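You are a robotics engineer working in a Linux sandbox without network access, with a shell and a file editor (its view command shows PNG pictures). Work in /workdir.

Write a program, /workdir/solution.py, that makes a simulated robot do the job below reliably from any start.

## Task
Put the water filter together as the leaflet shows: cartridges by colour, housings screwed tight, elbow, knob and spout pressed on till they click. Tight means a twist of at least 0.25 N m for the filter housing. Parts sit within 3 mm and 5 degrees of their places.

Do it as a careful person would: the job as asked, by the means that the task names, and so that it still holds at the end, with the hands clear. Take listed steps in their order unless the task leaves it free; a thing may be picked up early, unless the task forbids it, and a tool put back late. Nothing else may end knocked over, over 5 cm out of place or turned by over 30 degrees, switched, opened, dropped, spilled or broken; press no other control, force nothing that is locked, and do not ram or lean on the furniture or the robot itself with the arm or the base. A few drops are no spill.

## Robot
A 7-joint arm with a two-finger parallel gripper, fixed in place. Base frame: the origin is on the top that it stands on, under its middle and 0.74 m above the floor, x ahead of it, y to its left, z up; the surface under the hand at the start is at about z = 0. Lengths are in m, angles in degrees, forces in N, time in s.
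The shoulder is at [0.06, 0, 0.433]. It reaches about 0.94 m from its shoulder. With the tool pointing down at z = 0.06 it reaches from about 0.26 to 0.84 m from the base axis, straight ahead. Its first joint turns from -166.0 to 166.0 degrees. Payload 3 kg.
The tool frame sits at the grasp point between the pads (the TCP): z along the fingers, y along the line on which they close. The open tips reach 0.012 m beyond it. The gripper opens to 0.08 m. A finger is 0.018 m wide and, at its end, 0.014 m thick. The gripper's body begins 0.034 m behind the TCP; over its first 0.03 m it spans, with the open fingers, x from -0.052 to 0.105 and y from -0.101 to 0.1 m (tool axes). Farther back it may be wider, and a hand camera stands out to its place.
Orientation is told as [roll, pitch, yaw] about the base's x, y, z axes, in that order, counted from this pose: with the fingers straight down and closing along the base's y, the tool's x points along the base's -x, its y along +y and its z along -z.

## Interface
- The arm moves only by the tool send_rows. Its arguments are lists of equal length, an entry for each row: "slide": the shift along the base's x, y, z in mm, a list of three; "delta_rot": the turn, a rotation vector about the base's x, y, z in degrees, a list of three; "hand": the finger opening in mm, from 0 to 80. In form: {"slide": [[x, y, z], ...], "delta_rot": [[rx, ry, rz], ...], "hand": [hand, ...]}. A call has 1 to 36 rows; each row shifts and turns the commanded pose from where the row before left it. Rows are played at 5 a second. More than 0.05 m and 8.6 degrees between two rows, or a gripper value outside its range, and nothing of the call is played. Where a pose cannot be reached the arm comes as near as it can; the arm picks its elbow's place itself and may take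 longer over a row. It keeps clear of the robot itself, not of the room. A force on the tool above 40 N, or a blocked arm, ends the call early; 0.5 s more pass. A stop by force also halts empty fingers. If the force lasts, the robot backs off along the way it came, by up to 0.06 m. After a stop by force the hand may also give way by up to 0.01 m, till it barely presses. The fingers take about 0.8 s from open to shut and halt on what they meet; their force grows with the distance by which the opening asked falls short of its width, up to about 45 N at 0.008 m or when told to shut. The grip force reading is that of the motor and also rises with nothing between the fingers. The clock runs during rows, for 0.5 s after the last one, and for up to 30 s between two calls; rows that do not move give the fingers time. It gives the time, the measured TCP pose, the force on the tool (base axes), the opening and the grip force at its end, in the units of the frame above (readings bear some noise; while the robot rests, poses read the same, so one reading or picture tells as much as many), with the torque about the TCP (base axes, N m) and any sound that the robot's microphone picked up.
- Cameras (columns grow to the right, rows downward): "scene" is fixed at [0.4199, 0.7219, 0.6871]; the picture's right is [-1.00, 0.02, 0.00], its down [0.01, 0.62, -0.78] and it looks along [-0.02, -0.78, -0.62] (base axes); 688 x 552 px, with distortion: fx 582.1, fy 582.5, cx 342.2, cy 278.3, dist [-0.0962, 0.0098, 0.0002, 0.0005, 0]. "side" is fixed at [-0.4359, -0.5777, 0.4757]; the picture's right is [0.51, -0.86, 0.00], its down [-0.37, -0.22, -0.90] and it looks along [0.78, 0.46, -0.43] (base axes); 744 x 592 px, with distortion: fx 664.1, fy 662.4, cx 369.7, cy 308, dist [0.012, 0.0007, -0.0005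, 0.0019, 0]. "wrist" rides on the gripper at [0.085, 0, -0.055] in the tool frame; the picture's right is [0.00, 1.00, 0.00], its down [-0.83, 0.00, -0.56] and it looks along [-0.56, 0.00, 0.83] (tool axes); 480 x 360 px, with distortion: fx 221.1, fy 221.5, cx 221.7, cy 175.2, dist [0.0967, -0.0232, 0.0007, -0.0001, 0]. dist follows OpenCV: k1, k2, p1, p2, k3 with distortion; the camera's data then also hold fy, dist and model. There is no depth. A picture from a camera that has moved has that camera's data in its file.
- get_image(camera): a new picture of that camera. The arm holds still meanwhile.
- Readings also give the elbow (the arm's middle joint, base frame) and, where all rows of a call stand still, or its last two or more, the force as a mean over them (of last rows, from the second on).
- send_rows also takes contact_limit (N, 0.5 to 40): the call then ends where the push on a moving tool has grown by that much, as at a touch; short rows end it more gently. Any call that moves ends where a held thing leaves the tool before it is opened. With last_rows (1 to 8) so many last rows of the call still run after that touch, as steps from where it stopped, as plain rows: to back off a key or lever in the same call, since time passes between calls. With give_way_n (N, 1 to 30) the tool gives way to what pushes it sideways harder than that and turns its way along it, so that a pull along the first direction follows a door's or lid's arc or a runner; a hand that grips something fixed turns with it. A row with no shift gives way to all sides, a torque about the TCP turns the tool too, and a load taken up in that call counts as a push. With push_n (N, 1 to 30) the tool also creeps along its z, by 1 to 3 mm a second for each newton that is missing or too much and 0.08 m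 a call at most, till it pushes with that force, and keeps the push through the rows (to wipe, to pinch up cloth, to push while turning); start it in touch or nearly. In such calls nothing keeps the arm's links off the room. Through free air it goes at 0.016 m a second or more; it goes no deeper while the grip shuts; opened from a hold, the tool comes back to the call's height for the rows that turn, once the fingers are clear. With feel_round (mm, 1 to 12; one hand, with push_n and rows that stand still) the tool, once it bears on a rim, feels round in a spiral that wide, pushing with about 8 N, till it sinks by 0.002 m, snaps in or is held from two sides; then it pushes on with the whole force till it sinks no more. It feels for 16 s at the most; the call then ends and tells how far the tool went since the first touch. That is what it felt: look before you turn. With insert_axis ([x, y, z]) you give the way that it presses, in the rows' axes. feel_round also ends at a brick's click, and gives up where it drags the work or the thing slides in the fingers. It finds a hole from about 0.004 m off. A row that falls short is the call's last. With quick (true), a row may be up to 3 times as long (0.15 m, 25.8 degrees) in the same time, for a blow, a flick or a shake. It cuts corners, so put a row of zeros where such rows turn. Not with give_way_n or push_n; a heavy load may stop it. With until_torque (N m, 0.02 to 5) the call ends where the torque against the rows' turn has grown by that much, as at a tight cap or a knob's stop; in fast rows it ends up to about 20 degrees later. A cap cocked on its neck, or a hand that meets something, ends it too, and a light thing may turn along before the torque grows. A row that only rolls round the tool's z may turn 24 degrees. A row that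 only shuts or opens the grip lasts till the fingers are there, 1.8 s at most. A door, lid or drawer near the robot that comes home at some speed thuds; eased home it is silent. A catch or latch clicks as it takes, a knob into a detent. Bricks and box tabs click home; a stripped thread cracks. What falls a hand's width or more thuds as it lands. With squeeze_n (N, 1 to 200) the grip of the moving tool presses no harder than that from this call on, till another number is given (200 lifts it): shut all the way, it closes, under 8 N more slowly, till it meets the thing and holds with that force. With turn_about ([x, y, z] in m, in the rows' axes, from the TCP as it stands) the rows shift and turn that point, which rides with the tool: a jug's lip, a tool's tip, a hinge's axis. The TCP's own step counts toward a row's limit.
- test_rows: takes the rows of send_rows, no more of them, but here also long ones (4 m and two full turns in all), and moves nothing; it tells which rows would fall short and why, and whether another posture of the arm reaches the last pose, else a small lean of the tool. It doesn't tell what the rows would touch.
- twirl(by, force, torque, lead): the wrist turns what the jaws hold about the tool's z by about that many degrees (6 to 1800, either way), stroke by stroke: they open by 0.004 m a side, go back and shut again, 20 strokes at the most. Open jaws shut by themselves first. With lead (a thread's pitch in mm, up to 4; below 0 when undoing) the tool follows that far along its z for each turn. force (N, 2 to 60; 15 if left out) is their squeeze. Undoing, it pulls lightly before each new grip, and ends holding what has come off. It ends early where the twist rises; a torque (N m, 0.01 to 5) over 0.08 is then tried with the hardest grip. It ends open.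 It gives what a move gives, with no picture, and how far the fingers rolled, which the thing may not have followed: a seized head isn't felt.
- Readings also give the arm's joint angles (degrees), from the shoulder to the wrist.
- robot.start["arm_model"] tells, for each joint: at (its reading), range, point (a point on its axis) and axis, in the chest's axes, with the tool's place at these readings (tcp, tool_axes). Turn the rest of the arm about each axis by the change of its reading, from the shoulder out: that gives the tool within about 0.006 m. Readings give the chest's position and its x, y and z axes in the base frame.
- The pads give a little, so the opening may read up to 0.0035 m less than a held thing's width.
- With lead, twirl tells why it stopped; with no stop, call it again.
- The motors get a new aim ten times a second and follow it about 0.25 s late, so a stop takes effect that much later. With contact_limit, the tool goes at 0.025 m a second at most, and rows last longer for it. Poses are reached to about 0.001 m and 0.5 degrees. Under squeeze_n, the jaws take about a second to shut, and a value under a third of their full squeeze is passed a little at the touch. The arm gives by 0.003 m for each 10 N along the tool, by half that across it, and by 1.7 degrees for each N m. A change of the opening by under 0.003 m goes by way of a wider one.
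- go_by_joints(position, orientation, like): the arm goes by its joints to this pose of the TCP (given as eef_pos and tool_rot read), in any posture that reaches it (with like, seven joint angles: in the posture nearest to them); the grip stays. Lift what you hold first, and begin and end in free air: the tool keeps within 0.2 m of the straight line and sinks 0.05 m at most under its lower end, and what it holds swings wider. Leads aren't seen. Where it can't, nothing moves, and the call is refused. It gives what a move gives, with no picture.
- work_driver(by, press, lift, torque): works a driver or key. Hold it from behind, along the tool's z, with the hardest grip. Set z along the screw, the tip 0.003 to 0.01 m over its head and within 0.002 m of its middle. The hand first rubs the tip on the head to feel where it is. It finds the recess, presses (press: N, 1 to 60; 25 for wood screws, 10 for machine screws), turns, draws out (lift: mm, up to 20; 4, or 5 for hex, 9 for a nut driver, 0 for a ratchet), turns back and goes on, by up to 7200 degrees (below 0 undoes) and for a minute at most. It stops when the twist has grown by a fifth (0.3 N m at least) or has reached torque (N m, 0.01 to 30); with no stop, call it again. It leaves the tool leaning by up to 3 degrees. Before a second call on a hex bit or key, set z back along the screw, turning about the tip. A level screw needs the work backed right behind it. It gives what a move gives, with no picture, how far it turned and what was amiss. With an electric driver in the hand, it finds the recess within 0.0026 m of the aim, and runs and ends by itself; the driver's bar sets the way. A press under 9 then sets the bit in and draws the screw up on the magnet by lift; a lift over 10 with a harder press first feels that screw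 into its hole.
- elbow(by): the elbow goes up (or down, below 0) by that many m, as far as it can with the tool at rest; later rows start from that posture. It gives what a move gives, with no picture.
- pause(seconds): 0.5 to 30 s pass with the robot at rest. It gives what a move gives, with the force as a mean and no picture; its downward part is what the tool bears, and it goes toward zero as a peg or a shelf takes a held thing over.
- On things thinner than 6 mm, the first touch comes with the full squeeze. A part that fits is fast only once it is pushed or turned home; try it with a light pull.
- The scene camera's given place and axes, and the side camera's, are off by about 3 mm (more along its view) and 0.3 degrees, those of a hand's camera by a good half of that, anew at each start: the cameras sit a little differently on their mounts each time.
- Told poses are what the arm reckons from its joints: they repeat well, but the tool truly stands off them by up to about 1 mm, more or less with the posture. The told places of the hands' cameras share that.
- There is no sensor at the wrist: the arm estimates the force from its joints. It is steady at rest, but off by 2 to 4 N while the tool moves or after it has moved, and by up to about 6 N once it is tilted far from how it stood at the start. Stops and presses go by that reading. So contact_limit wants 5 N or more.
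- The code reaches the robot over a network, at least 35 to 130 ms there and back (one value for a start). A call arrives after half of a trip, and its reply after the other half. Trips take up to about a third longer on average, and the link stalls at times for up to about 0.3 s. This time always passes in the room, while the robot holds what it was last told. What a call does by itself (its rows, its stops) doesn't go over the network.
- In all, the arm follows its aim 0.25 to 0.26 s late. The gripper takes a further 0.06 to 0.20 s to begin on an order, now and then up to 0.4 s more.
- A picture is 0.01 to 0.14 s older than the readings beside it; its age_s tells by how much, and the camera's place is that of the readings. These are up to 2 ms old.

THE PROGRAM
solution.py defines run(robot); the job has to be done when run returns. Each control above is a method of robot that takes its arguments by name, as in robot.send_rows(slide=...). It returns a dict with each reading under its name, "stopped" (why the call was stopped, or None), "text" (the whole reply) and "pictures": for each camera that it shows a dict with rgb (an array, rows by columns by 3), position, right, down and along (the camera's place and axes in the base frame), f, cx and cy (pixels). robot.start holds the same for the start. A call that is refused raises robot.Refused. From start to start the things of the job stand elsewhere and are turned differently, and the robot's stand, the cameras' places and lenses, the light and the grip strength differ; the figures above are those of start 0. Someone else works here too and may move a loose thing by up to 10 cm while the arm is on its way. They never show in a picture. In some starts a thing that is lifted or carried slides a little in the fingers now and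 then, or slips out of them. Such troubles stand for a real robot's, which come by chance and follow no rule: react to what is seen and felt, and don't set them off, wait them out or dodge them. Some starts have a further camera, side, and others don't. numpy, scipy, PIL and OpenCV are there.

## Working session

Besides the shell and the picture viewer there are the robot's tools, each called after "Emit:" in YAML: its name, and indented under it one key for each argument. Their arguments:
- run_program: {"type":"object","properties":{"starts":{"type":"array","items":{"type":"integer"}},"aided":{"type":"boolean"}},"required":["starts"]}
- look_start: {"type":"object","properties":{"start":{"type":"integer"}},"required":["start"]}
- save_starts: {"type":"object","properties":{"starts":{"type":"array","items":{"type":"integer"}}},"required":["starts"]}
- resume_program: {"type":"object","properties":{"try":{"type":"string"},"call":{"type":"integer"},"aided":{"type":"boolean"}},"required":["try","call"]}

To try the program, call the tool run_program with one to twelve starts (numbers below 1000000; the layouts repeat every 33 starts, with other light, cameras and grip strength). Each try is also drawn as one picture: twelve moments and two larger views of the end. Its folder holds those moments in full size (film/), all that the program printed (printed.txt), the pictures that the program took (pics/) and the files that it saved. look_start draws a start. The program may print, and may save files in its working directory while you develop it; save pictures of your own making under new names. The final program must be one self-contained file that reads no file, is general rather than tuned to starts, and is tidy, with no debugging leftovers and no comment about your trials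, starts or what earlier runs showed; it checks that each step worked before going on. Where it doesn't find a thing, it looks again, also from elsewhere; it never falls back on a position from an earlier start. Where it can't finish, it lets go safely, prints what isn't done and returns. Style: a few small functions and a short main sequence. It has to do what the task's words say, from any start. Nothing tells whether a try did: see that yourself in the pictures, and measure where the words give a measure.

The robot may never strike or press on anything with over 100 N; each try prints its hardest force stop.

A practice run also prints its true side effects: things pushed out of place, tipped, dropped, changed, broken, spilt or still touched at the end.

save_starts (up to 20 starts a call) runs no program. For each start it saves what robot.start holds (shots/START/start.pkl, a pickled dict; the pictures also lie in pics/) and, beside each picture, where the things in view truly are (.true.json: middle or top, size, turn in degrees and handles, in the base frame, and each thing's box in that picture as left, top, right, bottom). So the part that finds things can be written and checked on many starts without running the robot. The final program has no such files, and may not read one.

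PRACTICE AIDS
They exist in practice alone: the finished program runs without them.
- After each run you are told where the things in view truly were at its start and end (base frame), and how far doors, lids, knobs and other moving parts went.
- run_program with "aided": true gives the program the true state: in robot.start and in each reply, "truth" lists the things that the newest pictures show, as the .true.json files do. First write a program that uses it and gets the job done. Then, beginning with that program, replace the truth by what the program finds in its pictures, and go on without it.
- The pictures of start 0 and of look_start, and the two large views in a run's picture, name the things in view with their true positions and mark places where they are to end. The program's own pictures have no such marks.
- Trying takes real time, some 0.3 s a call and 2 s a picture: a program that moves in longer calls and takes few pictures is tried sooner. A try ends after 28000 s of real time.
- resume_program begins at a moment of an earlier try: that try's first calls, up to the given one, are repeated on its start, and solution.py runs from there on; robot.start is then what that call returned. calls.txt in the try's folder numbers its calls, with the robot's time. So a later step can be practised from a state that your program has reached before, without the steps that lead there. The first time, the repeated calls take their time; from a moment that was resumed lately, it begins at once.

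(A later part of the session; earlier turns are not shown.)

```bash
cd /workdir; cat src/f_arm.py src/g_cell.py src/h_survey.py; cat dev/vd.py dev/q38.py dev/mk.py dev/x2.py dev/rec.py; ls runs | tail -5
```

```text
# ------------------------------------------------------------------ moving

class Arm:
    """The robot's controls in mm, with its latest readings."""

    def __init__(self, robot):
        self.robot, self.opening, self.mount, self.clicks = robot, 80, np.eye(4), 0
        self.read(robot.start)

    def read(self, reply):
        self.tool = shift(np.array(reply["eef_pos"]) * 1000)
        self.tool[:3, :3] = Rotation.from_euler("xyz", reply["tool_rot"], degrees=True).as_matrix() * (-1, 1, -1)
        self.joints, self.width = np.array(reply["joint angles"]), reply["gripper_width"] * 1000
        self.push, self.stopped, self.text = reply["contact_force"][2], reply["stopped"], reply["text"]
        self.clicks += ("snap" in self.text) - ("pop" in self.text)
        self.rolled = reply.get("fingers rolled", 0)

    def call(self, control, **arguments):
        try:
            self.read(getattr(self.robot, control)(**arguments))
        except self.robot.Refused as refusal:
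            raise Trouble(f"{control} was refused: {refusal}") from None

    def as_rows(self, steps):
        steps = np.array(steps, float)
        return dict(slide=steps[:, :3].tolist(), delta_rot=steps[:, 3:].tolist(), hand=[float(self.opening)] * len(steps))

    def rows_through(self, poses):
        return self.as_rows([difference(a, b) for a, b in zip([self.tool, *poses], poses)])

    def grip(self, opening):
        if opening != self.opening:
            self.opening = opening
            self.nudge((0, 0, 0))
            if self.stopped:
                self.nudge((0, 0, 0))

    def nudge(self, vector):
        self.call("send_rows", **self.as_rows([(*vector, 0, 0, 0)]))

    def slide(self, goal, pace=20, **limits):
        """Goes straight to the goal, by the pace in each row."""
        way = difference(self.tool, goal)
        count = int(np.clip(np.ceil(max(length(way[:3]) / pace, length(way[3:]) / 6)), 1, 36))
        self.call("send_rows", **self.as_rows([way / count] * count), **limits)

    def glide(self, goal, pace=20):
        """As slide, where nothing should be in the way."""
        for _ in range(2):
            self.slide(goal, pace)
            if self.stopped:
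                raise Trouble(f"the hand was stopped: {self.stopped}")
            if length(place_of(self.tool - goal)) < 3.5:
                return
        raise Trouble("the hand fell short")

    def can_pass(self, poses):
        return "every row is in reach" in self.robot.test_rows(**self.rows_through(poses))["text"]

    def hop(self, goal):
        """Goes straight by the joints, in short stages; where the robot refuses one, the tool is led along that way."""
        count = int(np.ceil((np.abs(goal - self.joints) * (1, 1, 1, 1, 1, 1, .3)).max() / 45 - .02))
        for joints in np.linspace(self.joints, goal, count + 1)[1:]:
            tools = forearm_and_tool(np.linspace(self.joints, joints, 31))[1]
            angles = Rotation.from_matrix(tools[-1, :3, :3] * (-1, 1, -1)).as_euler("xyz", degrees=True)
            try:
                self.call("go_by_joints", position=(place_of(tools[-1]) / 1000).tolist(), orientation=angles.tolist(), like=joints.tolist())
            except Trouble:
                self.call("send_rows", **self.rows_through(tools[1:]))
            if self.stopped or length(place_of(self.tool - tools[-1])) > 15:
                raise Trouble(f"the arm was stopped: {self.stopped}")

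    def view(self):
        return View(self.robot.get_image(camera="wrist")["pictures"]["wrist"], self.tool, self.width, self.mount)


class Cell:
    """What stands where, and the arm's moves and looks among it."""

    def __init__(self, robot):
        self.arm = Arm(robot)
        self.room = [Thing(STAND, np.eye(4)), Thing(COLUMN, np.eye(4))]
        self.base = self.mat = self.held = None     # the held thing's pose is told in the tool's frame
        self.loose, self.fitted = [], []            # the fitted things' poses are told in the base's frame
        self.focus = None                           # the thing being worked on, where it last stood
        self.surveyed, self.fence = False, None    # the fence's lines enclose all that was found
        self.tried, self.balked = [], []            # tool poses of this attempt at a step, and of its failed attempts
        self.taken, self.glimpses = None, []        # the held thing's pose when it was taken, and the views of it since
        self.upset = set()                          # kinds of which a part has fallen or was found lying

    def things(self, *but):
        fitted = [Thing(thing.kind, self.base.pose @ thing.pose) for thing in self.fitted]
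        return [thing for thing in (*self.room, self.mat, self.base, *self.loose, *fitted) if thing and thing not in but]

    def is_on_base(self, thing):
        x, y, _ = place_of(inverse(self.base.pose), thing.middle)
        return abs(x) < 190 and abs(y) < 72 and apply(thing.pose, thing.shape.rims)[:, 2].min() > 24

    def misses(self, kind):
        return sum(thing.kind is kind for thing in (*self.fitted, *self.loose, self.held) if thing) < kind.count

    def take(self, thing):
        self.taken, self.glimpses = inverse(self.arm.tool) @ thing.pose, []
        self.held = Thing(thing.kind, self.taken)
        if thing is self.base:
            self.base = None
        else:
            self.loose.remove(thing)

    def holds(self):
        """Whether a thing is still between the fingers. One that has slipped out is looked for below them, or on its seat."""
        if self.held and self.arm.width < 2:
            thing, (kind, seat) = self.leave(), STEPS[len(self.fitted)]
            self.upset.add(thing.kind)
            over_seat = thing.kind is kind and self.is_on_base(thing)
            thing.pose = raised(self.base.pose @ seat, kind.drop) if over_seat else raised(thing.pose, -place_of(thing.pose)[2])
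        return bool(self.held)

    def in_hand(self):
        return [Thing(self.held.kind, self.arm.tool @ self.held.pose)] if self.held else []

    def leave(self):
        thing, self.held = self.in_hand()[0], None
        if thing.kind is BASE:
            self.base = thing
        else:
            self.loose.append(thing)
        self.focus = thing
        return thing

    def load(self):
        """The balls of the held thing in the tool's frame."""
        if not self.held:
            return np.zeros((0, 4))
        return np.c_[apply(self.held.pose, self.held.shape.balls[:, :3]), self.held.shape.balls[:, 3]]

    def hand(self, opening=0):
        """The balls of the hand, of all that its fingers may sweep, and of its load."""
        openings = [self.arm.width] if self.held else np.linspace(0, max(opening, self.arm.width), 3)
        return np.vstack([*map(finger_balls, openings), HAND_BALLS, self.load()])

    def reluctance(self, tools):
        """A cost for each tool pose that is like one which has failed before."""
        return sum(20 * (np.abs((tools - balked) * (1, 1, 1, .003)).max((1, 2)) < .3) for balked in self.balked)

    def travel(self, goal):
        try:
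            for joints in route(self.arm.joints, goal, self.hand(), self.things(), 200 if self.held else 900):
                self.arm.hop(joints)
        except Trouble:
            self.balked.append(forearm_and_tool(goal)[1])
            raise

    def view_from(self, joints):
        self.travel(joints)
        if not self.held:
            self.arm.grip(80)
        return self.arm.view()

    def look_at(self, point, distance, earlier=()):
        """A view of the point from about that far, from another side than the earlier views."""
        yaw, slant, far = grid(np.arange(0, 360, 20), (-10, 12, 25, 38, 52), np.array([1, 1.3, 1.7, 2.2]) * distance).T
        cameras = shift(point) @ turn(Z, yaw) @ withdrawn(turn(Y, 180 - slant), far)
        tools, eyes = cameras @ inverse(CAMERA), place_of(cameras)
        things, unknown = self.things(), 180 * any(kind.tall and self.misses(kind) for kind in PARTS)
        cost, joints = postures(tools[:, None])
        joints = np.nan_to_num(joints[:, 0])
        cost += crowding(tools, self.hand(80), things, 20, 15) + crowding(tools, self.hand(80), [], 10, 5, unknown) + arm_crowding(joints, things)
        cost += np.abs(joints - self.arm.joints).max(1) / 70 + 6 * far / distance + ((slant - 30) / 20) ** 2 + self.reluctance(tools)
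        blockers = [thing for thing in things if thing.shape.distance(apply(inverse(thing.pose), [point]))[0] > 3]
        for spot in point + circle(12, (0, 120, 240)) + 5 * Z:
            cost += 4 * hidden(np.tile(spot, (len(eyes), 1)), eyes, blockers)
        for view in earlier:
            cost += 8 * np.exp(-(length(unit(eyes - point) - unit(place_of(view.pose) - point)) / .45) ** 2)
        if cost.min() > BLOCKED:
            raise Trouble("there is no place to look from")
        return self.view_from(joints[cost.argmin()])

    def inspect(self, points, distance=210):
        views = []
        for point in points:
            views.append(self.look_at(point, distance, views))
        return views


# --------------------------------------------------------------- surveying

EVERYWHERE = SHOULDER * FLAT, 960


def sweep(cell):
    """Views from high above all round the robot: first straight down, then outward on the way back."""
    bearings = np.linspace(-120, 104, 17)[::1 if cell.arm.joints[0] < 0 else -1]
    views = []
    for bearing, tilt in [*product(bearings[::2], [30]), *product(bearings[-2::-2], [2])]:
        tool = shift((60, 0, 370)) @ turn(Z, bearing) @ shift((380, 0, 0)) @ turn(Y, 180 + tilt)
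        views.append(cell.view_from(postures(tool[None, None])[1][0, 0]))
    return views


def sure_of(thing, least, name):
    if not thing or thing.likeness < least:
        raise Trouble(f"the {name} was not found")
    return thing


def find_base(views, others):
    bosses = sites(ring_cue(22.7), views, EVERYWHERE, 47.2, 5, others)
    sockets = sites(ring_cue(12), views, EVERYWHERE, 53.3, 4, others)
    found = [turned_about(BASE, bosses, [(0, 14, 0)], views), turned_about(BASE, sockets, [(150, 20, 0), (-150, 12, 0)], views)]
    return sure_of(best_of(filter(None, found)), .25, "base")


def map_room(cell, views):
    """Finds the leaflet, the mat and the wall, which stay where they are."""
    leaflet = sure_of(find_leaflet(views), .2, "leaflet")
    others = [*cell.room, leaflet]
    seals = sites(ring_cue(28.5), views, EVERYWHERE, 18, 6, others)
    mat = sure_of(turned_about(MAT, seals, [(0, y, 0) for y in (-90, 0, 90)], views), .3, "mat")
    cell.room += [leaflet, sure_of(find_wall(views, mat, others), .2, "wall")]
    cell.mat = mat


def calibrate(cell, views):
    """Finds how the camera really sits on the hand, from the base as seen from all round."""
    views = views + cell.inspect(apply(cell.base.pose, [(x, 0, 55) for x in (-110, -110, 0, 0, 120, 120)]))
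    for _ in range(2):
        cell.base.pose = refine(BASE.shape, cell.base.pose, views, (3, 3, .3, 0, 0, 1), others=cell.room, mount_spread=(2, 2, 2, .2, .2, .2))
    cell.mat.pose = refine(MAT.shape, cell.mat.pose, views, (2, 2, 0, 0, 0, .5), others=cell.room)
    return views


def refit_base(cell, views, moved=False):
    others = cell.things(cell.base) + cell.in_hand()
    pose = climb(BASE, cell.base.pose[None], views, (4, 4, 0, 0, 0, 2), others).pose if moved else cell.base.pose
    pose = refine(BASE.shape, pose, views, (1.5, 1.5, 0, 0, 0, .4), others=others)
    if sum(view.outline(BASE.shape, pose, others)[3].sum() for view in views) < 80:
        return
    if match(BASE.shape, pose[None], views, others)[0] < .15:
        cell.surveyed = False
        raise Trouble("the base is not where it was")
    cell.base.pose = pose


def is_likely(thing):
    """Glass and chrome show fewer clear edges than the other parts."""
    return thing.likeness > (.25 if thing.kind is SPOUT or thing.kind is HOUSING and place_of(thing.pose)[2] > 25 else .35)


def is_apart(cell, thing):
    """Whether the thing has its place to itself. Upright on the base, parts of different kinds go into one another."""
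    nests = place_of(thing.pose)[2] > 25 and (lean(thing.pose) < 30 or lean(thing.pose) > 150)
    others = [other for other in cell.things(cell.mat) if not nests or other in cell.loose or other.kind is thing.kind]
    return gaps(thing.pose, thing.shape.balls * (1, 1, 1, 0), others, -100).min() > .5


def scrutinise(cell, thing):
    """What two close looks show at the thing's place, and those looks."""
    views = cell.inspect([thing.middle] * 2)
    kind, others = thing.kind, cell.things(thing)
    if cell.is_on_base(thing):
        refit_base(cell, views)
        poses = raised(thing.pose, np.arange(-kind.drop - 4, 20, .5))[:, None] @ turn(Z, [0] if kind.round else span(12, 2))
        if kind is SEAL:
            leans = twist([(0, 0, 0, *circle(angle, spin)) for angle, spin in [(0, 0), *product((10, 15, 20), SPINS[::2])]])
            poses = shift(place_of(poses[::2])) @ leans
        return settle(kind, poses.reshape(-1, 4, 4), views, others), views
    if kind is SPOUT:
        return best_of([Thing(kind, thing.pose), *find_spout(views, cell.mat, others)]), views
    site, rolled = shift(place_of(thing.pose, kind.patch[1] * Z) * FLAT), 8 * (lean(thing.pose) > 10)
    found = [settle(kind, site @ rests(kind, [tumble], kind.patch[1] * Z, rolled), views, others)
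             for kind in ((STOPPER, KNOB) if kind.colour == BLUE else [kind]) for tumble in (UPRIGHT, *kind.tumbles)]
    return max(found, key=lambda thing: thing.likeness - .05 * (lean(thing.pose) > 5)), views


def find_parts(cell, views, region, earlier, fallen):
    """Adds the missing parts to the loose ones, after a close look at all that are doubtful or alike."""
    for kind in filter(cell.misses, PARTS):
        home = (cell.base.middle * FLAT, 560) if kind.tall else (cell.mat.middle * FLAT, 440)
        regions = [region or home] + [(place_of(cell.base.pose, 32 * Z), 184)] * (fallen and cell.fence is not None)
        guesses = (find_spout(views, cell.mat, cell.things()) if kind is SPOUT
                   else [thing for area in regions for thing in sightings(kind, views, area, cell.things(), fallen)])
        guesses += [Thing(kind, thing.pose, .45) for thing in earlier if thing.kind is kind]
        for thing in sorted(guesses, key=lambda thing: -thing.likeness):
            if cell.misses(kind) and thing.likeness > .25 and is_apart(cell, thing):
                if thing.likeness < (.5 if kind.tall else .6) or kind.colour == BLUE or fallen:
                    thing = scrutinise(cell, thing)[0]
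                if is_likely(thing) and cell.misses(thing.kind) and is_apart(cell, thing):
                    cell.loose.append(thing)


def search(cell, offset):
    """Closer views all over the table."""
    spots = [SHOULDER * FLAT + circle(radius, bearing + offset) for radius, step in ((250, 60), (650, 30)) for bearing in span(120, step)]
    return [cell.look_at(spot, 300) for spot in spots if gaps(shift(spot + 20 * Z), POINT, cell.room)[0] > 10]


def survey(cell):
    """Finds the base and every part that is not yet on it."""
    first = not cell.mat
    views = sweep(cell)
    earlier, cell.loose = dict.fromkeys(filter(None, [*cell.loose, cell.focus])), []
    cell.base = find_base(views, cell.room)
    if first:
        map_room(cell, views)
        views = calibrate(cell, views)
    else:
        cell.mat = climb(MAT, cell.mat.pose[None], facing(views, cell.mat.middle), (8, 8, 0, 0, 0, 3), cell.room)
    find_parts(cell, views, None, earlier, not first)
    for offset in (0, 15):
        if any(map(cell.misses, PARTS)):
            views += search(cell, offset)
            find_parts(cell, views, EVERYWHERE, earlier, True)
    if cell.fence is None:
        places = [apply(cell.base.pose, grid((-175, 175), (-58, 58), [0])), apply(cell.mat.pose, MAT.shape.edges[0])]
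        cell.fence = ConvexHull(np.vstack(places + [thing.middle for thing in cell.loose])[:, :2]).equations
    cell.focus, cell.surveyed = None, True


def find_again(cell, thing):
    """Looks round the place where a part was last known to be."""
    cell.loose = [other for other in cell.loose if other is not thing]
    place = thing.middle * FLAT
    find_parts(cell, cell.inspect([place] * 3, 300), (place, 200), [thing], True)
import sys,glob,pickle,json,re,os
def source(): return ''.join(open(f).read() for f in sorted(glob.glob('/workdir/src/?_*.py')))
open('/workdir/dev/sol.py','w').write(source())
from sol import *
import sol
from lib import tile,save,truth
np.set_printoptions(precision=2,suppress=True,linewidth=170)
def old(run,pat,mount=None,opening=80):
    mount=np.eye(4) if mount is None else mount; V=[]
    for f in sorted(glob.glob(f'/workdir/runs/{run}/v_*.pkl')):
        if re.search(pat,f.split('/')[-1]):
            d=pickle.load(open(f,'rb')); T=shift(d['p']*1000); T[:3,:3]=d['Rt']
            v=View(d,T,opening,mount); v.raw=d['rgb']; v.truth=d.get('truth'); V.append(v)
    return V
def draw(v,items,P,half,size=300,gain=1.3,others=()):
    P=np.array(P,float); e=place_of(v.pose); a=unit(P-e); D=length(P-e)
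    u=unit(-v.pose[:3,0]+a*(a@v.pose[:3,0])); w=np.cross(a,u); g=(np.arange(size)+.5)/size*2*half-half
    px=v.project(P+g[None,:,None]*u+g[:,None,None]*w).astype(np.float32)
    im=cv2.convertScaleAbs(cv2.remap(getattr(v,'raw',v.rgb),px,None,cv2.INTER_CUBIC),alpha=gain); im[sample(v.open,px)<.5,1]//=2
    for k,(shape,pose) in enumerate(items):
        l,_,_,sh=v.outline(shape,pose,others); q=apply(pose,l[sh])-e; q=q*(D/(q@a))[:,None]
        for x,y in zip(q@u,q@w):
            x,y=int((x+half)/half/2*size),int((y+half)/half/2*size)
            if 0<=x<size-1 and 0<=y<size-1: im[y:y+2,x:x+2]=[(255,0,0),(0,255,0)][k%2]
    return im
def show(ims,cols): save('/workdir/tmp/a.png',tile(ims,cols))
def P6(T): return np.r_[T[:3,3],Rotation.from_matrix(T[:3,:3]).as_rotvec(degrees=True)]
def dims(make,p0,cases,reaches=(3,2,2,1.5,1.5,1.5),sig=2):
    """cases: (pose, views, spread); fits the shape's numbers"""
    names=list(p0); x0=np.array([p0[k] for k in names],float); x=x0.copy(); poses=[c[0] for c in cases]
    for reach in reaches:
        S=make(**dict(zip(names,x))); SS=[]
        for i in range(len(x)):
            for h in(.01,-.01):
                s=make(**dict(zip(names,x+h*np.eye(len(x))[i])))
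                if len(s.edges[0])==len(S.edges[0]): SS.append((s,h)); break
        J=[];r=[];w=[]; n=len(x)+6*len(cases)
        for c,(p,V,spread) in enumerate(cases):
            ax=shift(place_of(poses[c],S.middle))
            for v in V:
                l,px,nr,sh=v.outline(S,poses[c])
                if not sh.any(): continue
                o,cl=nearest_edges(v,px[sh],nr[sh],reach); j=np.zeros((len(px),n))
                for i,(s,h) in enumerate(SS): j[:,i]=((v.project(apply(poses[c],s.outline(apply(inverse(poses[c]),[place_of(v.pose)]))[0]))-px)*nr).sum(1)/h*sig
                for i in range(6): j[:,len(x)+6*c+i]=((v.project(apply(ax@twist(np.eye(6)[i]*.01*spread[i])@inverse(ax)@poses[c],l))-px)*nr).sum(1)/.01
                J.append(j[sh]);r.append(o);w.append(cl)
        J=np.vstack(J);r=np.concatenate(r);w=np.concatenate(w); st=np.zeros(n)
        for sc in(reach/2,reach/3,reach/4):
            W=J.T*(w/(1+((r-J@st)/sc)**2)); st=np.linalg.solve(W@J+np.eye(n),W@r-np.r_[(x-x0)/sig,np.zeros(n-len(x))])
        x+=st[:len(x)]*sig
        for c,(p,V,spread) in enumerate(cases):
            ax=shift(place_of(poses[c],S.middle)); poses[c]=ax@twist(st[len(x)+6*c:][:6]*spread)@inverse(ax)@poses[c]
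    print({k:round(float(a),1) for k,a in zip(names,x)},'res',np.median(np.abs(r[w>.3])).round(2),len(r))
    return dict(zip(names,x)),poses
def views(run,a=1,b=999,mount=None):
    V=[]; fs=sorted(glob.glob(f'/workdir/runs/{run}/w_*.pkl'))
    if mount is None: mount=pickle.load(open(fs[-1],'rb'))['mount']
    for f in fs:
        n=int(f[-7:-4])
        if a<=n<=b:
            d=pickle.load(open(f,'rb')); v=View(d,d['tool'],d['width'],mount); v.raw=d['rgb']; v.truth=d.get('truth'); v.n=n; v.width=d['width']; V.append(v)
    return V
KINDS={k.name:k for k in (*PARTS,BASE,MAT,LEAFLET,WALL,STAND,COLUMN)}
def state(run,name='survey_*'):
    d=pickle.load(open(sorted(glob.glob(f'/workdir/runs/{run}/{name}.pkl'),key=lambda s:(len(s),s))[0],'rb')); T=lambda t:t and Thing(KINDS[t[0]],t[1],t[2])
    c=Cell.__new__(Cell); c.balked=[]; c.tried=[]; c.upset=set(); c.focus=None
    for k in('room','loose','fitted'): setattr(c,k,[T(t) for t in d[k]])
    for k in('base','mat','held'): setattr(c,k,T(d[k]))
    c.arm=type('A',(),dict(joints=d['joints'],mount=d['mount'],width=80,tool=forearm_and_tool(d['joints'])[1]))(); c.d=d
    return c
def crops(V,P,half,n=4,size=220,items=(),gain=1.3): 
    return [draw(v,items,P,half,size,gain) for v in facing(V,np.array(P,float),count=n)]
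from vd import *
ims=[]
for run,ns,held in (('027_start154',(189,190,191),[(-10.3,.1,145.8),(-14,-.1,144.2),(-13.6,-.2,143.4)]),('027_start155',(202,203,204),[(62.5,.3,137.3),(54.8,-.3,134.1),(54.7,0,134)])):
    for v,h in zip(views(run,ns[0],ns[-1]),held):
        im=cv2.resize(v.raw,None,fx=2,fy=2,interpolation=cv2.INTER_CUBIC)
        p=v.project(apply(v.tool,[h]))[0]*2; cv2.circle(im,tuple(p.astype(int).tolist()),2,(255,0,0),-1)
        y=int(np.clip(p[1]-150,0,220)); ims.append(im[y:y+500,300:600]); print(v.n,[ (np.array(t['centre'])*1000,t['tilt']) for t in v.truth if 'spout' in t['name']])
save('/workdir/tmp/a.png',np.hstack(ims))
"""builds /workdir/solution.py: mk.py [dev BODYFILE | final]"""
import sys,glob
src=''.join(open(f).read() for f in sorted(glob.glob('/workdir/src/?_*.py')))
if sys.argv[1]=='final': open('/workdir/solution.py','w').write(src)
else:
    body=open(sys.argv[2]).read() if len(sys.argv)>2 else 'S.run(R)'
    open('/workdir/solution.py','w').write(open('/workdir/dev/rec.py').read()+f'''
SRC={src!r}
def run(robot):
    S=load(SRC); R,st=wrap(S,robot)
    try: exec({body!r},dict(S.__dict__,S=S,R=R,st=st,robot=robot,pickle=pickle))
    except Exception as e: st.log(traceback.format_exc()); print('crash',repr(e)[:100])
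    st.log('real time %.0f cpu %.0f'%(time.time()-st.t0,time.process_time()))
''')
S.STEPS[:]=S.STEPS[:3]+S.STEPS[12:]
S.run(R)
"""dev wrapper: logs calls and saves views"""
import sys,pickle,time,traceback,types,os,copy
import numpy as np
def load(src):
    m=types.ModuleType('sol'); sys.modules['sol']=m; exec(compile(src,'sol.py','exec'),m.__dict__); return m
def J(v,f='%.1f'): return ' '.join(f%x for x in np.ravel(v))
def wrap(S,robot):
    f=open('log.txt','w'); st=types.SimpleNamespace(n=0,truth=robot.start.get('truth'),t0=time.time(),clock=0,calls=0,cell=None,troubles=0,most=16,limit=3900)
    def log(*a): print('%6.1f'%st.clock,*a,file=f,flush=True)
    def P(T): return J(T[:3,3])+' lean %.1f yaw %.1f'%(min(S.lean(T),180-S.lean(T)) if T[2,2]<-.3 else S.lean(T),S.heading(T[:3,1])-90)
    S.log=log; S.P=P
    class R:
        Refused=robot.Refused; start=robot.start
        def __getattr__(s,name):
            def call(**kw):
                st.calls+=1
                if time.time()-st.t0>st.limit: raise RuntimeError('dev time')
                try: r=getattr(robot,name)(**kw)
                except robot.Refused as e: log('REFUSED',name,str(e)[:200],'from',J(st.cell.arm.joints,'%.0f'),'to',J(kw.get('like',[]),'%.0f')); raise
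                if r.get('truth'): st.truth=r['truth']
                if name=='get_image':
                    st.n+=1; a=st.cell.arm
                    pickle.dump(dict(r['pictures']['wrist'],tool=a.tool,width=a.width,mount=a.mount.copy(),truth=r.get('truth')),open(f'w_{st.n:03d}.pkl','wb')); log(f'#{st.calls} view',st.n)
                elif name=='test_rows':
                    if 'every row' not in r['text']: log('TEST',r['text'][:200].replace('\n','|'))
                else:
                    st.clock=r['clock']
                    ex=[l.replace('the commanded pose is now the measured one','').replace('the force on the tool','F')[:150] for l in r['text'].split('\n') if l.split(':')[0] not in('clock','eef_pos','tool_rot','contact_force','ft_torque','gripper_width','finger_force','joint angles','elbow','chest position','chest axes') and not l.startswith(('joints allow','stops so far','mean force'))]
                    what=J(np.sum(kw['slide'],0))+' n%d'%len(kw['slide']) if name=='send_rows' else 'dq %.0f'%np.abs(np.array(r['joint angles'])-kw['like']).max() if name=='go_by_joints' else str(kw)
                    log(f'#{st.calls}',name[:4],what,'| p',J(np.array(r['eef_pos'])*1000),'r',J(r['tool_rot'],'%.0f'),'F',J(r['contact_force'],'%.0f'),'w %.1f'%(r['gripper_width']*1000),*ex)
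                return r
            return call
    init=S.Cell.__init__
    def init2(s,r): init(s,r); st.cell=s
    S.Cell.__init__=init2
    ti=S.Trouble.__init__
    def ti2(s,*a):
        log('TROUBLE',*a); Exception.__init__(s,*a); st.troubles+=1
        if st.troubles>st.most: raise RuntimeError('dev stop')
    S.Trouble.__init__=ti2
    def state(name):
        c=st.cell; d=lambda t:t and (t.kind.name,t.pose.copy(),t.likeness)
        pickle.dump(dict(room=[d(t) for t in c.room],base=d(c.base),mat=d(c.mat),held=d(c.held),loose=[d(t) for t in c.loose],fitted=[d(t) for t in c.fitted],mount=c.arm.mount.copy(),joints=c.arm.joints,calls=st.calls,n=st.n),open(name+'.pkl','wb'))
    def show(x):
        if isinstance(x,S.Thing): return f'<{x.kind.name} {P(x.pose)} L{x.likeness:.2f}>'
        if isinstance(x,S.Kind): return x.name
        if isinstance(x,np.ndarray): return P(x) if x.shape==(4,4) else J(x) if x.size<8 else ''
        if isinstance(x,(float,np.floating)): return '%.2f'%x
        if isinstance(x,(bool,int,str,np.bool_)): return str(x)
        if isinstance(x,tuple): return ' '.join(map(show,x))
        return ''
    def trace(name,after=None):
        if not hasattr(S,name): return
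        fn=getattr(S,name)
        def g(*a,**k):
            t=time.process_time(); r=fn(*a,**k); log('>>',name,*map(show,a),'->',show(r),'(%.0fs)'%(time.process_time()-t))
            if after: after()
            return r
        setattr(S,name,g)
    def parts():
        for t in st.cell.loose: log('     ',show(t))
    trace('refit_held',lambda:log('   held',J(S.difference(np.eye(4),st.cell.held.pose)[:3]),'lean',P(st.cell.arm.tool@st.cell.held.pose))); trace('refit_base',lambda:log('   base',P(st.cell.base.pose))); trace('find_parts',parts); trace('find_base'); trace('find_leaflet'); trace('find_wall'); trace('turned_about'); trace('calibrate',lambda:log('mount',J(S.difference(np.eye(4),st.cell.arm.mount),'%.2f')))
    trace('survey',lambda:state('survey_%d'%st.calls))
    for n in('plan_grip','plan_seat','refit','seated_error','better_place','move_base','tighten','pick','set_in','scrutinise','is_seated','lower','coax_seal','make_room','find_again','set_down','back_off','reposition','free_spot','follow_base','press','choose','points_right'): trace(n)
    trace('fit',lambda:(state('fit_%02d'%len(st.cell.fitted)),log('   TRUE',*[t['name'][-9:]+' '+J(np.array(t['centre'])*1000,'%.0f') for t in st.truth or () if np.hypot(*(np.array(t['centre'])*1000-st.cell.base.pose[:3,3])[:2])<170])))
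    st.state=state; st.log=log
    return R(),st
027_start154
027_start155
027_start156
027_start157
027_start158
```

```bash
cd /workdir/dev; OMP_NUM_THREADS=1 timeout 100 python3 q38.py; grep -n "spout" ../runs/027_start154/log.txt | cut -c1-220 | head -40
```

```text
189 [(array([424., 244., 224.]), 1)]
190 [(array([418., 244., 155.]), 1)]
191 [(array([416., 243., 153.]), 2)]
202 [(array([ 344., -133.,  215.]), 5)]
203 [(array([ 323., -113.,  157.]), 1)]
204 [(array([ 325., -115.,  151.]), 3)]
64:  83.1 >> scrutinise  <spout 419.8 -279.6 13.2 lean 1.9 yaw -269.8 L0.45> -> <spout 420.5 -280.5 15.1 lean 2.8 yaw -269.1 L0.49>  (2s)
106: 163.8       <spout 420.5 -280.5 15.1 lean 2.8 yaw -269.1 L0.49>
1159:1412.4 >> choose  spout 150.0 20.0 36.0 lean 0.0 yaw -90.0  -> <spout 420.5 -280.5 15.1 lean 2.8 yaw -269.1 L0.49> (0s)
1166:1423.3 >> scrutinise  <spout 420.5 -280.5 15.1 lean 2.8 yaw -269.1 L0.49> -> <spout 420.2 -279.0 14.6 lean 1.5 yaw 89.2 L0.52>  (2s)
1167:1423.3 >> plan_grip  <spout 420.2 -279.0 14.6 lean 1.5 yaw 89.2 L0.49>  -> 1.3 0.0 145.0 lean 5.0 yaw 0.0 9.30 -18.3 2.3 -17.4 149.7 -11.2 24.9 -115.0 (0s)
1177:1434.7 >> pick  <spout 420.2 -279.0 14.6 lean 1.5 yaw 89.9 L0.49> 1.3 0.0 145.0 lean 5.0 yaw 0.0 9.30 -18.3 2.3 -17.4 149.7 -11.2 24.9 -115.0  ->  (1s)
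1611:1818.9 TROUBLE the spout does not go in
1630:1838.7 >> set_down   -> <spout 421.8 -279.4 11.1 lean 0.2 yaw -29.6 L0.00> (1s)
1643:1855.0 >> scrutinise  <spout 421.8 -279.4 11.1 lean 0.2 yaw -29.6 L0.45> -> <spout 419.8 -282.9 13.5 lean 2.4 yaw -191.6 L0.12>  (1s)
1645:1855.0 >> find_again  <spout 421.8 -279.4 11.1 lean 0.2 yaw -29.6 L0.00> ->  (3s)
1690:1911.6 >> scrutinise  <spout 421.8 -279.4 11.1 lean 0.2 yaw -29.6 L0.45> -> <spout 418.0 -278.9 13.0 lean 2.3 yaw -239.7 L0.22>  (2s)
1737:1991.3 >> scrutinise  <spout 421.8 -279.4 11.1 lean 0.2 yaw -29.6 L0.45> -> <spout 422.3 -280.8 13.2 lean 2.7 yaw -123.2 L0.16>  (2s)
```

View /workdir/tmp/a.png

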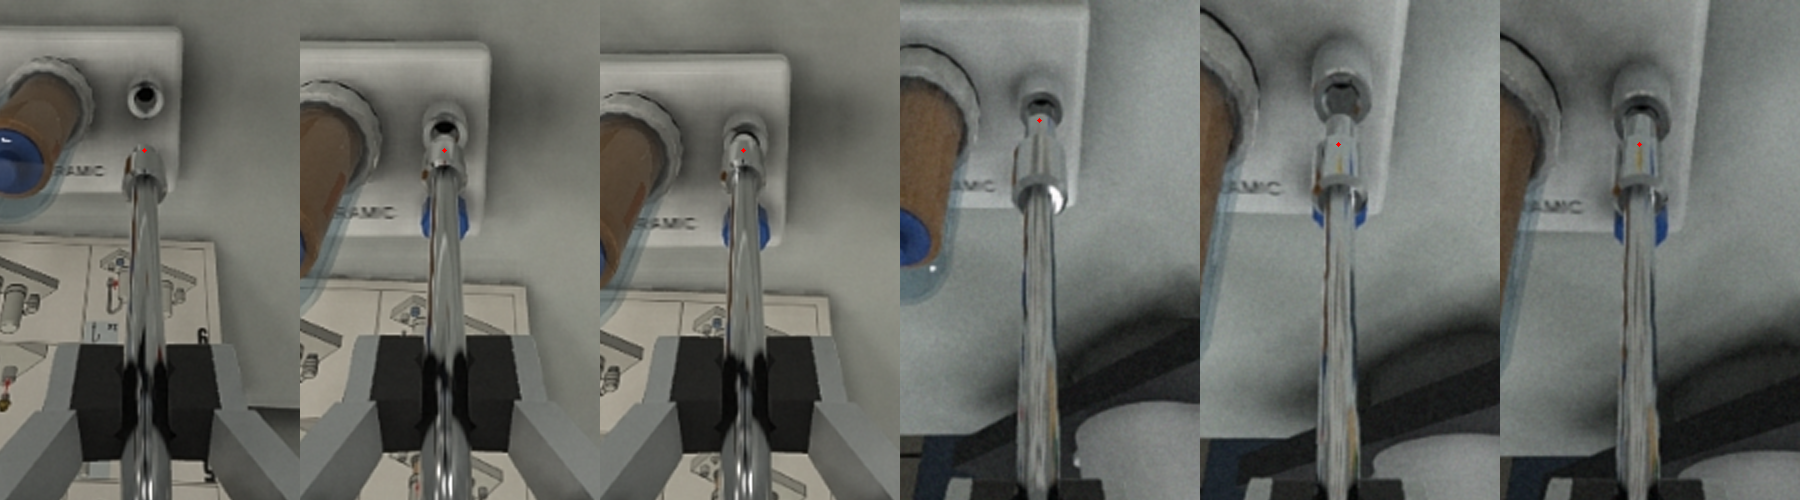

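```bash
cd /workdir/runs; sed -n '1167,1250p' 027_start154/log.txt | cut -c1-200
```

```text
1423.3 >> plan_grip  <spout 420.2 -279.0 14.6 lean 1.5 yaw 89.2 L0.49>  -> 1.3 0.0 145.0 lean 5.0 yaw 0.0 9.30 -18.3 2.3 -17.4 149.7 -11.2 24.9 -115.0 (0s)
1425.2 #788 send 0.0 0.0 0.0 n1 | p 359.8 -290.2 264.3 r -0 -4 40 F -0 -1 0 w 19.8
1427.1 #789 go_b dq 12 | p 421.5 -264.2 243.7 r 0 6 89 F -0 -0 -1 w 19.8
1427.1 #791 view 187
1428.5 #792 send -0.4 -7.1 -59.3 n3 | p 420.7 -271.8 184.6 r 0 6 90 F -0 -0 0 w 19.8
1428.5 #793 view 188
1430.7 #794 send 0.3 -2.3 -25.1 n7 | p 420.8 -273.8 159.4 r 0 6 90 F -1 -2 0 w 19.8
1431.7 #795 send 0.0 0.0 0.0 n1 | p 420.8 -273.8 159.6 r 0 6 90 F -1 -2 0 w 9.6
1432.9 #796 send 0.0 0.0 30.0 n3 | p 420.6 -273.2 188.8 r 0 6 90 F -2 -1 -2 w 9.6
1434.7 #797 send 0.4 7.2 70.4 n6 | p 420.5 -266.4 259.8 r 0 6 90 F 0 -1 -1 w 9.6
1434.7 >> pick  <spout 420.2 -279.0 14.6 lean 1.5 yaw 89.9 L0.49> 1.3 0.0 145.0 lean 5.0 yaw 0.0 9.30 -18.3 2.3 -17.4 149.7 -11.2 24.9 -115.0  ->  (1s)
1437.9 #798 go_b dq 0 | p 521.7 -5.2 306.1 r -1 2 46 F -1 -1 -1 w 9.6
1440.4 #799 go_b dq 7 | p 433.1 278.1 358.9 r 0 6 4 F 0 -0 0 w 9.6
1441.6 #800 go_b dq 1 | p 391.0 242.5 280.6 r -0 5 3 F -0 -2 -0 w 9.6
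1441.6 #802 view 189
1441.6 >> refit_base   ->  (0s)
1441.6    base 410.7 93.3 -0.4 lean 0.0 yaw -267.1
1441.6 >> refit_held   ->  (0s)
1441.6    held -10.3 0.1 145.8 lean 388.6 242.2 134.4 lean 0.3 yaw 3.0
1443.3 #803 send -6.1 -0.4 -68.8 n4 | p 384.6 242.2 211.7 r 0 5 3 F 0 -2 -2 w 9.6
1443.3 #804 view 190
1443.3 >> refit_base   ->  (0s)
1443.3    base 410.7 93.3 -0.4 lean 0.0 yaw -267.1
1443.3 >> refit_held   ->  (0s)
1443.3    held -14.0 -0.1 144.2 lean 387.0 242.4 66.8 lean 1.5 yaw 3.2
1444.4 #805 send 0.2 -0.1 -6.2 n1 | p 385.1 242.2 205.8 r 0 6 2 F -0 1 -1 w 9.6
1445.6 #806 send -0.7 -0.1 -4.3 n3 | p 384.7 242.0 200.9 r 0 6 2 F -0 1 1 w 9.6
1447.3 #807 send -0.0 0.3 -21.4 n11 | p 385.1 242.1 196.8 r 0 6 2 F 0 -0 1 w 9.6 stopped in row 6: F changed by as much as was asked; the commanded pose now lies on the row's line, as far along as the
1448.2 #808 send 0.0 0.0 13.7 n1 | p 384.4 242.0 210.4 r 0 6 2 F -1 0 -2 w 9.6
1448.2 #809 view 191
1448.2 >> refit_base   ->  (0s)
1448.2    base 410.7 93.3 -0.4 lean 0.0 yaw -267.1
1448.2 >> refit_held   ->  (0s)
1448.2    held -13.6 -0.2 143.4 lean 382.7 241.7 66.4 lean 0.1 yaw 2.8
1449.3 #810 send 0.4 0.1 -5.8 n1 | p 384.6 242.2 204.1 r 0 6 2 F -2 -1 -1 w 9.6
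1450.3 #811 send 0.4 0.2 -3.5 n2 | p 385.2 242.5 201.1 r 0 6 2 F -1 -1 -1 w 9.6
1452.3 #812 send -0.2 -0.1 -22.5 n12 | p 386.3 243.1 196.9 r 0 6 2 F 1 0 1 w 9.6 stopped in row 6: F changed by as much as was asked; the commanded pose now lies on the row's line, as far along as the
1453.1 #813 send 0.0 0.0 12.7 n1 | p 385.5 242.7 209.1 r 0 6 2 F -0 -0 -2 w 9.6
1453.9 #814 send -3.0 -0.7 -4.5 n1 | p 382.4 241.3 204.8 r 0 6 2 F -0 -1 -2 w 9.6
1455.1 #815 send 0.3 1.0 -4.2 n3 | p 382.6 242.7 200.6 r 0 6 2 F -2 -1 -1 w 9.6
1456.9 #816 send 0.1 -0.4 -22.0 n11 | p 383.5 243.1 196.9 r 0 6 2 F -1 -1 0 w 9.6 stopped in row 6: F changed by as much as was asked; the commanded pose now lies on the row's line, as far along as th
1457.7 #817 send 0.0 0.0 12.7 n1 | p 382.6 242.8 209.2 r 0 6 2 F -0 -0 -1 w 9.6
1458.5 #818 send 4.5 -0.6 -4.6 n1 | p 387.3 242.1 205.1 r 0 6 2 F 0 -0 0 w 9.6
1459.7 #819 send 0.0 0.4 -4.5 n3 | p 387.1 242.2 200.4 r 0 6 2 F -2 -1 -1 w 9.6
1461.5 #820 send 0.2 0.3 -21.8 n11 | p 387.7 242.5 196.5 r 0 6 2 F 0 0 -1 w 9.6 stopped in row 6: F changed by as much as was asked; the commanded pose now lies on the row's line, as far along as the 
1462.3 #821 send 0.0 0.0 13.1 n1 | p 386.8 242.2 209.4 r 0 6 2 F -0 0 -1 w 9.6
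1463.1 #822 send -1.9 -2.1 -4.8 n1 | p 385.4 239.6 204.4 r 1 6 3 F 1 0 0 w 9.6
1464.3 #823 send -1.0 -1.0 -3.8 n3 | p 384.5 239.4 200.8 r 1 6 3 F -1 -0 -1 w 9.6
1466.2 #824 send -0.1 -0.8 -22.2 n12 | p 384.9 239.6 196.6 r 1 6 3 F 1 -2 2 w 9.6 stopped in row 6: F changed by as much as was asked; the commanded pose now lies on the row's line, as far along as th
1467.0 #825 send 0.0 0.0 13.0 n1 | p 383.9 239.0 209.1 r 1 6 3 F 0 -1 -1 w 9.6
1467.8 #826 send 0.8 5.1 -4.5 n1 | p 385.1 244.7 205.0 r 0 6 2 F -2 -1 -1 w 9.6
1469.0 #827 send 0.1 -0.3 -4.4 n3 | p 385.4 243.5 200.2 r 0 6 2 F -1 -1 -1 w 9.6
1470.8 #828 send -0.5 0.9 -21.6 n11 | p 385.6 244.5 196.6 r 0 6 2 F -1 -2 1 w 9.6 stopped in row 6: F changed by as much as was asked; the commanded pose now lies on the row's line, as far along as th
1471.6 #829 send 0.0 0.0 13.0 n1 | p 384.9 244.4 209.0 r 0 6 2 F 1 -1 0 w 9.6
1472.4 #830 send -4.7 -2.5 -4.4 n1 | p 380.0 241.7 205.4 r 0 6 2 F 1 -0 0 w 9.6
1473.7 #831 send 0.4 0.5 -4.8 n3 | p 380.5 242.0 200.2 r 0 6 2 F -0 -1 -2 w 9.6
1476.5 #832 send -0.1 0.2 -21.6 n11 | p 381.0 242.8 179.0 r 0 6 2 F -1 -1 2 w 9.6
1477.2 #833 send 0.0 0.0 -1.2 n1 | p 381.2 242.9 178.9 r 0 6 2 F -1 -1 6 w 9.6
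1478.0 #834 send 0.0 0.0 -1.2 n1 | p 381.2 242.9 178.9 r 0 6 2 F -0 -1 8 w 9.6
1478.8 #835 send 0.0 0.0 -1.2 n1 | p 381.4 243.0 178.9 r 0 6 2 F -1 -2 10 w 9.6
1479.7 #836 send 0.0 0.0 -1.2 n1 | p 382.1 243.2 178.7 r 0 6 2 F -1 -1 12 w 9.6
1480.5 #837 send 0.0 0.0 -1.2 n1 | p 382.3 243.3 178.6 r 0 6 2 F -1 -1 13 w 9.6
1481.3 #838 send 0.0 0.0 -1.2 n1 | p 382.6 243.4 178.5 r 0 6 2 F -0 -1 16 w 9.6
1482.1 #839 send 0.0 0.0 -1.2 n1 | p 383.8 244.2 178.5 r 0 6 2 F -0 -1 19 w 9.6
1482.9 #840 send 0.0 0.0 -1.2 n1 | p 383.7 244.1 178.5 r 0 5 2 F 1 -0 21 w 9.6
1483.7 #841 send 0.0 0.0 -1.2 n1 | p 384.6 244.3 178.1 r 0 5 2 F 2 -0 26 w 9.6
1484.5 #842 send 0.0 0.0 -1.2 n1 | p 384.9 244.4 177.7 r 0 5 2 F 2 -1 28 w 9.6
1485.3 #843 send 0.0 0.0 5.9 n1 | p 383.3 243.3 177.8 r 0 5 2 F 2 -1 14 w 9.6
1485.3 >> press  2 -> False (0s)
1486.3 #844 send 0.0 0.0 30.6 n2 | p 380.5 242.1 202.5 r 0 6 2 F -1 -1 -0 w 9.6
1487.1 #845 send 2.8 1.2 5.9 n1 | p 384.0 243.4 209.2 r 0 5 2 F -0 -1 -2 w 9.6
1487.9 #846 send 5.4 -1.1 -4.6 n1 | p 389.6 242.0 203.7 r 0 6 2 F -2 -1 -1 w 9.6
1488.8 #847 send -0.2 0.6 -3.1 n2 | p 388.7 243.1 201.4 r 0 6 2 F -0 -2 -1 w 9.6
1491.9 #848 send 0.7 -0.5 -22.8 n12 | p 389.3 243.0 177.8 r 0 6 2 F -2 -0 -1 w 9.6
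1492.7 #849 send 0.0 0.0 -1.2 n1 | p 390.0 243.4 177.0 r 0 6 2 F -2 -1 0 w 9.6
1493.5 #850 send 0.0 0.0 -1.2 n1 | p 390.1 243.4 177.0 r 0 6 2 F -2 -1 2 w 9.6
1494.3 #851 send 0.0 0.0 -1.2 n1 | p 390.5 243.6 176.9 r 0 6 2 F -1 -1 5 w 9.6
1495.2 #852 send 0.0 0.0 -1.2 n1 | p 390.5 243.6 177.0 r 0 6 2 F -0 -1 8 w 9.6
1495.9 #853 send 0.0 0.0 -1.2 n1 | p 390.9 243.7 177.0 r 0 6 2 F -0 -1 10 w 9.6
1496.8 #854 send 0.0 0.0 -1.2 n1 | p 391.9 244.2 176.9 r 0 6 2 F 2 -2 14 w 9.6
1497.6 #855 send 0.0 0.0 -1.2 n1 | p 393.0 244.4 176.5 r 0 6 2 F 1 -2 16 w 9.6
1498.4 #856 send 0.0 0.0 -1.2 n1 | p 393.6 244.6 176.5 r 0 6 2 F 1 -2 19 w 9.6
1499.2 #857 send 0.0 0.0 -1.2 n1 | p 393.9 244.5 176.4 r 0 6 2 F 2 -2 21 w 9.6
1500.0 #858 send 0.0 0.0 -1.2 n1 | p 394.6 244.7 175.8 r 0 6 2 F 2 -2 23 w 9.6
```

```bash
cd /workdir/runs; n=$(grep -n "plan_grip  <spout" 027_start155/log.txt | head -1 | cut -d: -f1); sed -n "$n,+62p" 027_start155/log.txt | cut -c1-180
```

```text
1511.0 >> plan_grip  <spout 120.8 -388.8 15.1 lean 1.6 yaw 42.0 L0.46>  -> -0.0 0.0 144.8 lean 20.0 yaw 0.0 9.30 -117.3 2.4 29.1 146.8 18.7 44.5 -145.0 (0s)
1513.0 #859 send 0.0 0.0 0.0 n1 | p 75.6 -389.5 265.4 r 0 -4 20 F 0 0 0 w 20.6
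1515.0 #860 go_b dq 16 | p 103.4 -402.9 240.5 r -0 -18 42 F -1 0 -0 w 20.6
1515.0 #862 view 200
1516.4 #863 send 14.5 11.9 -56.7 n3 | p 117.5 -391.0 184.5 r -0 -18 42 F -1 0 1 w 20.6
1516.4 #864 view 201
1518.5 #865 send 6.3 5.2 -24.4 n7 | p 124.5 -386.2 159.0 r -0 -18 43 F -0 0 -1 w 20.6
1519.5 #866 send 0.0 0.0 0.0 n1 | p 124.5 -386.3 160.1 r -0 -18 43 F -1 0 -1 w 9.3
1520.7 #867 send 0.0 0.0 30.0 n3 | p 123.9 -386.5 190.5 r -0 -18 42 F 0 0 -3 w 9.3
1522.5 #868 send -15.7 -14.7 66.0 n6 | p 108.1 -400.7 255.9 r 0 -19 42 F -1 2 -1 w 9.3
1522.5 >> pick  <spout 120.9 -388.9 15.3 lean 1.7 yaw 42.3 L0.46> -0.0 0.0 144.8 lean 20.0 yaw 0.0 9.30 -117.3 2.4 29.1 146.8 18.7 44.5 -145.0  ->  (1s)
1526.1 #869 go_b dq 1 | p 274.7 -305.3 266.3 r 0 -19 89 F -0 2 -1 w 9.3
1527.8 #870 go_b dq 1 | p 365.9 -154.3 277.0 r 0 -20 135 F -0 0 -2 w 9.3
1527.8 #872 view 202
1527.8 >> refit_base   ->  (0s)
1527.8    base 440.9 -17.5 -0.2 lean 0.0 yaw -135.1
1527.8 >> refit_held   ->  (0s)
1527.8    held 62.5 0.3 137.3 lean 373.2 -162.6 126.5 lean 4.2 yaw -226.3
1529.5 #873 send -17.1 16.9 -60.3 n4 | p 348.7 -137.6 215.6 r -0 -24 136 F -3 1 -2 w 9.3
1529.5 #874 view 203
1529.5 >> refit_base   ->  (0s)
1529.5    base 440.9 -17.5 -0.2 lean 0.0 yaw -135.1
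1529.5 >> refit_held   ->  (0s)
1529.5    held 54.8 -0.3 134.1 lean 345.3 -133.6 70.9 lean 2.2 yaw -224.3
1530.5 #875 send 0.1 0.5 -9.9 n1 | p 348.7 -137.3 206.0 r 0 -22 136 F -0 1 -1 w 9.3
1531.7 #876 send 0.0 -0.4 -4.3 n3 | p 349.1 -137.6 202.2 r 0 -22 136 F 0 3 -1 w 9.3
1533.0 #877 send -0.7 -0.1 -22.5 n12 | p 349.4 -137.6 200.1 r 0 -22 136 F -0 1 1 w 9.3 stopped in row 4: F changed by as much as was asked; the commanded pose now lies on the row's
1533.8 #878 send 0.0 0.0 12.0 n1 | p 348.9 -137.4 211.8 r 0 -22 136 F -2 2 -1 w 9.3
1533.8 #879 view 204
1533.8 >> refit_base   ->  (0s)
1533.8    base 440.9 -17.5 -0.2 lean 0.0 yaw -135.1
1533.8 >> refit_held   ->  (0s)
1533.8    held 54.7 0.0 134.0 lean 348.9 -137.5 67.0 lean 0.1 yaw -224.7
1534.9 #880 send -0.2 0.3 -4.8 n1 | p 349.3 -137.2 207.4 r 0 -22 135 F -1 4 0 w 9.3
1536.1 #881 send -0.4 1.1 -4.4 n3 | p 348.2 -136.0 203.1 r 0 -22 135 F -0 2 -1 w 9.3
1537.5 #882 send 0.7 -0.1 -23.5 n12 | p 349.5 -136.5 200.8 r 0 -22 135 F -1 1 0 w 9.3 stopped in row 4: F changed by as much as was asked; the commanded pose now lies on the row's 
1538.3 #883 send 0.0 0.0 12.0 n1 | p 348.5 -136.0 212.3 r 0 -22 135 F -1 3 -3 w 9.3
1539.0 #884 send 1.9 -2.8 -4.5 n1 | p 350.2 -139.2 208.6 r 0 -22 135 F -0 3 -1 w 9.3
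1540.3 #885 send 0.1 0.1 -4.8 n3 | p 351.0 -139.5 203.4 r 0 -22 135 F -0 2 -2 w 9.3
1541.8 #886 send -0.9 0.6 -23.8 n12 | p 351.2 -139.9 200.3 r 0 -22 135 F -1 2 -2 w 9.3 stopped in row 5: F changed by as much as was asked; the commanded pose now lies on the row's
1542.6 #887 send 0.0 0.0 12.0 n1 | p 349.9 -139.2 212.7 r 0 -22 135 F -2 2 -1 w 9.3
1543.4 #888 send -2.8 3.7 -5.4 n1 | p 347.3 -135.8 206.7 r 0 -22 135 F 0 0 -0 w 9.3
1544.4 #889 send 0.2 -0.2 -3.4 n2 | p 347.6 -135.8 203.9 r 0 -22 135 F -2 2 -1 w 9.3
1546.0 #890 send -0.4 -0.2 -24.3 n13 | p 348.3 -136.5 200.7 r 0 -22 135 F -1 4 -0 w 9.3 stopped in row 5: F changed by as much as was asked; the commanded pose now lies on the row'
1547.0 #891 send 0.0 0.0 12.0 n1 | p 347.4 -135.5 212.8 r 0 -22 135 F -1 3 -2 w 9.3
1547.8 #892 send 2.7 -0.2 -5.1 n1 | p 351.0 -135.5 207.2 r 0 -22 135 F -1 4 2 w 9.3
1548.8 #893 send -0.4 -0.7 -3.5 n2 | p 350.5 -137.3 204.0 r 0 -22 135 F -1 3 -1 w 9.3
1550.2 #894 send -0.3 1.1 -24.4 n13 | p 350.4 -136.4 200.8 r 0 -22 135 F -0 3 0 w 9.3 stopped in row 5: F changed by as much as was asked; the commanded pose now lies on the row's 
1551.0 #895 send 0.0 0.0 12.0 n1 | p 350.0 -136.3 212.6 r 0 -22 135 F 0 1 -2 w 9.3
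1551.9 #896 send -2.7 -2.3 -4.8 n1 | p 347.4 -139.1 207.3 r 0 -22 136 F 0 2 0 w 9.3
1552.9 #897 send 0.0 0.0 -3.5 n2 | p 347.7 -138.9 204.3 r 0 -22 136 F -0 2 -1 w 9.3
1554.5 #898 send -0.3 -0.2 -24.7 n13 | p 348.4 -139.3 200.6 r 0 -22 136 F -2 4 1 w 9.3 stopped in row 5: F changed by as much as was asked; the commanded pose now lies on the row's
1555.3 #899 send 0.0 0.0 12.0 n1 | p 347.2 -138.8 212.4 r 0 -22 136 F -0 2 -3 w 9.3
1556.1 #900 send 4.8 -1.6 -4.8 n1 | p 352.5 -140.6 207.9 r -0 -22 135 F -3 4 -1 w 9.3
1557.3 #901 send -0.9 -0.1 -4.3 n3 | p 351.4 -140.3 203.9 r -0 -22 135 F -1 2 1 w 9.3
1560.7 #902 send -0.3 -0.2 -24.3 n13 | p 351.5 -140.6 183.1 r 0 -22 135 F -1 2 1 w 9.3 stopped in row 13: F changed by as much as was asked; the commanded pose now lies on the row'
1561.5 #903 send 0.0 0.0 -1.2 n1 | p 351.9 -140.8 183.1 r 0 -22 135 F -1 3 4 w 9.3
1562.3 #904 send 0.0 0.0 -1.2 n1 | p 351.6 -140.9 183.1 r -0 -22 135 F -0 4 7 w 9.3
1563.1 #905 send 0.0 0.0 -1.2 n1 | p 352.1 -141.2 183.1 r 0 -22 135 F -4 4 10 w 9.3
1563.9 #906 send 0.0 0.0 -1.2 n1 | p 352.1 -141.3 183.1 r 0 -22 135 F -3 4 16 w 9.3
1564.7 #907 send 0.0 0.0 -1.2 n1 | p 352.6 -140.9 183.0 r 0 -22 135 F -4 3 20 w 9.3
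1565.5 #908 send 0.0 0.0 -1.2 n1 | p 353.0 -141.3 182.9 r 0 -22 135 F -3 3 23 w 9.3
1566.4 #909 send 0.0 0.0 -1.2 n1 | p 352.9 -141.7 182.9 r 0 -22 135 F -3 4 28 w 9.3
```

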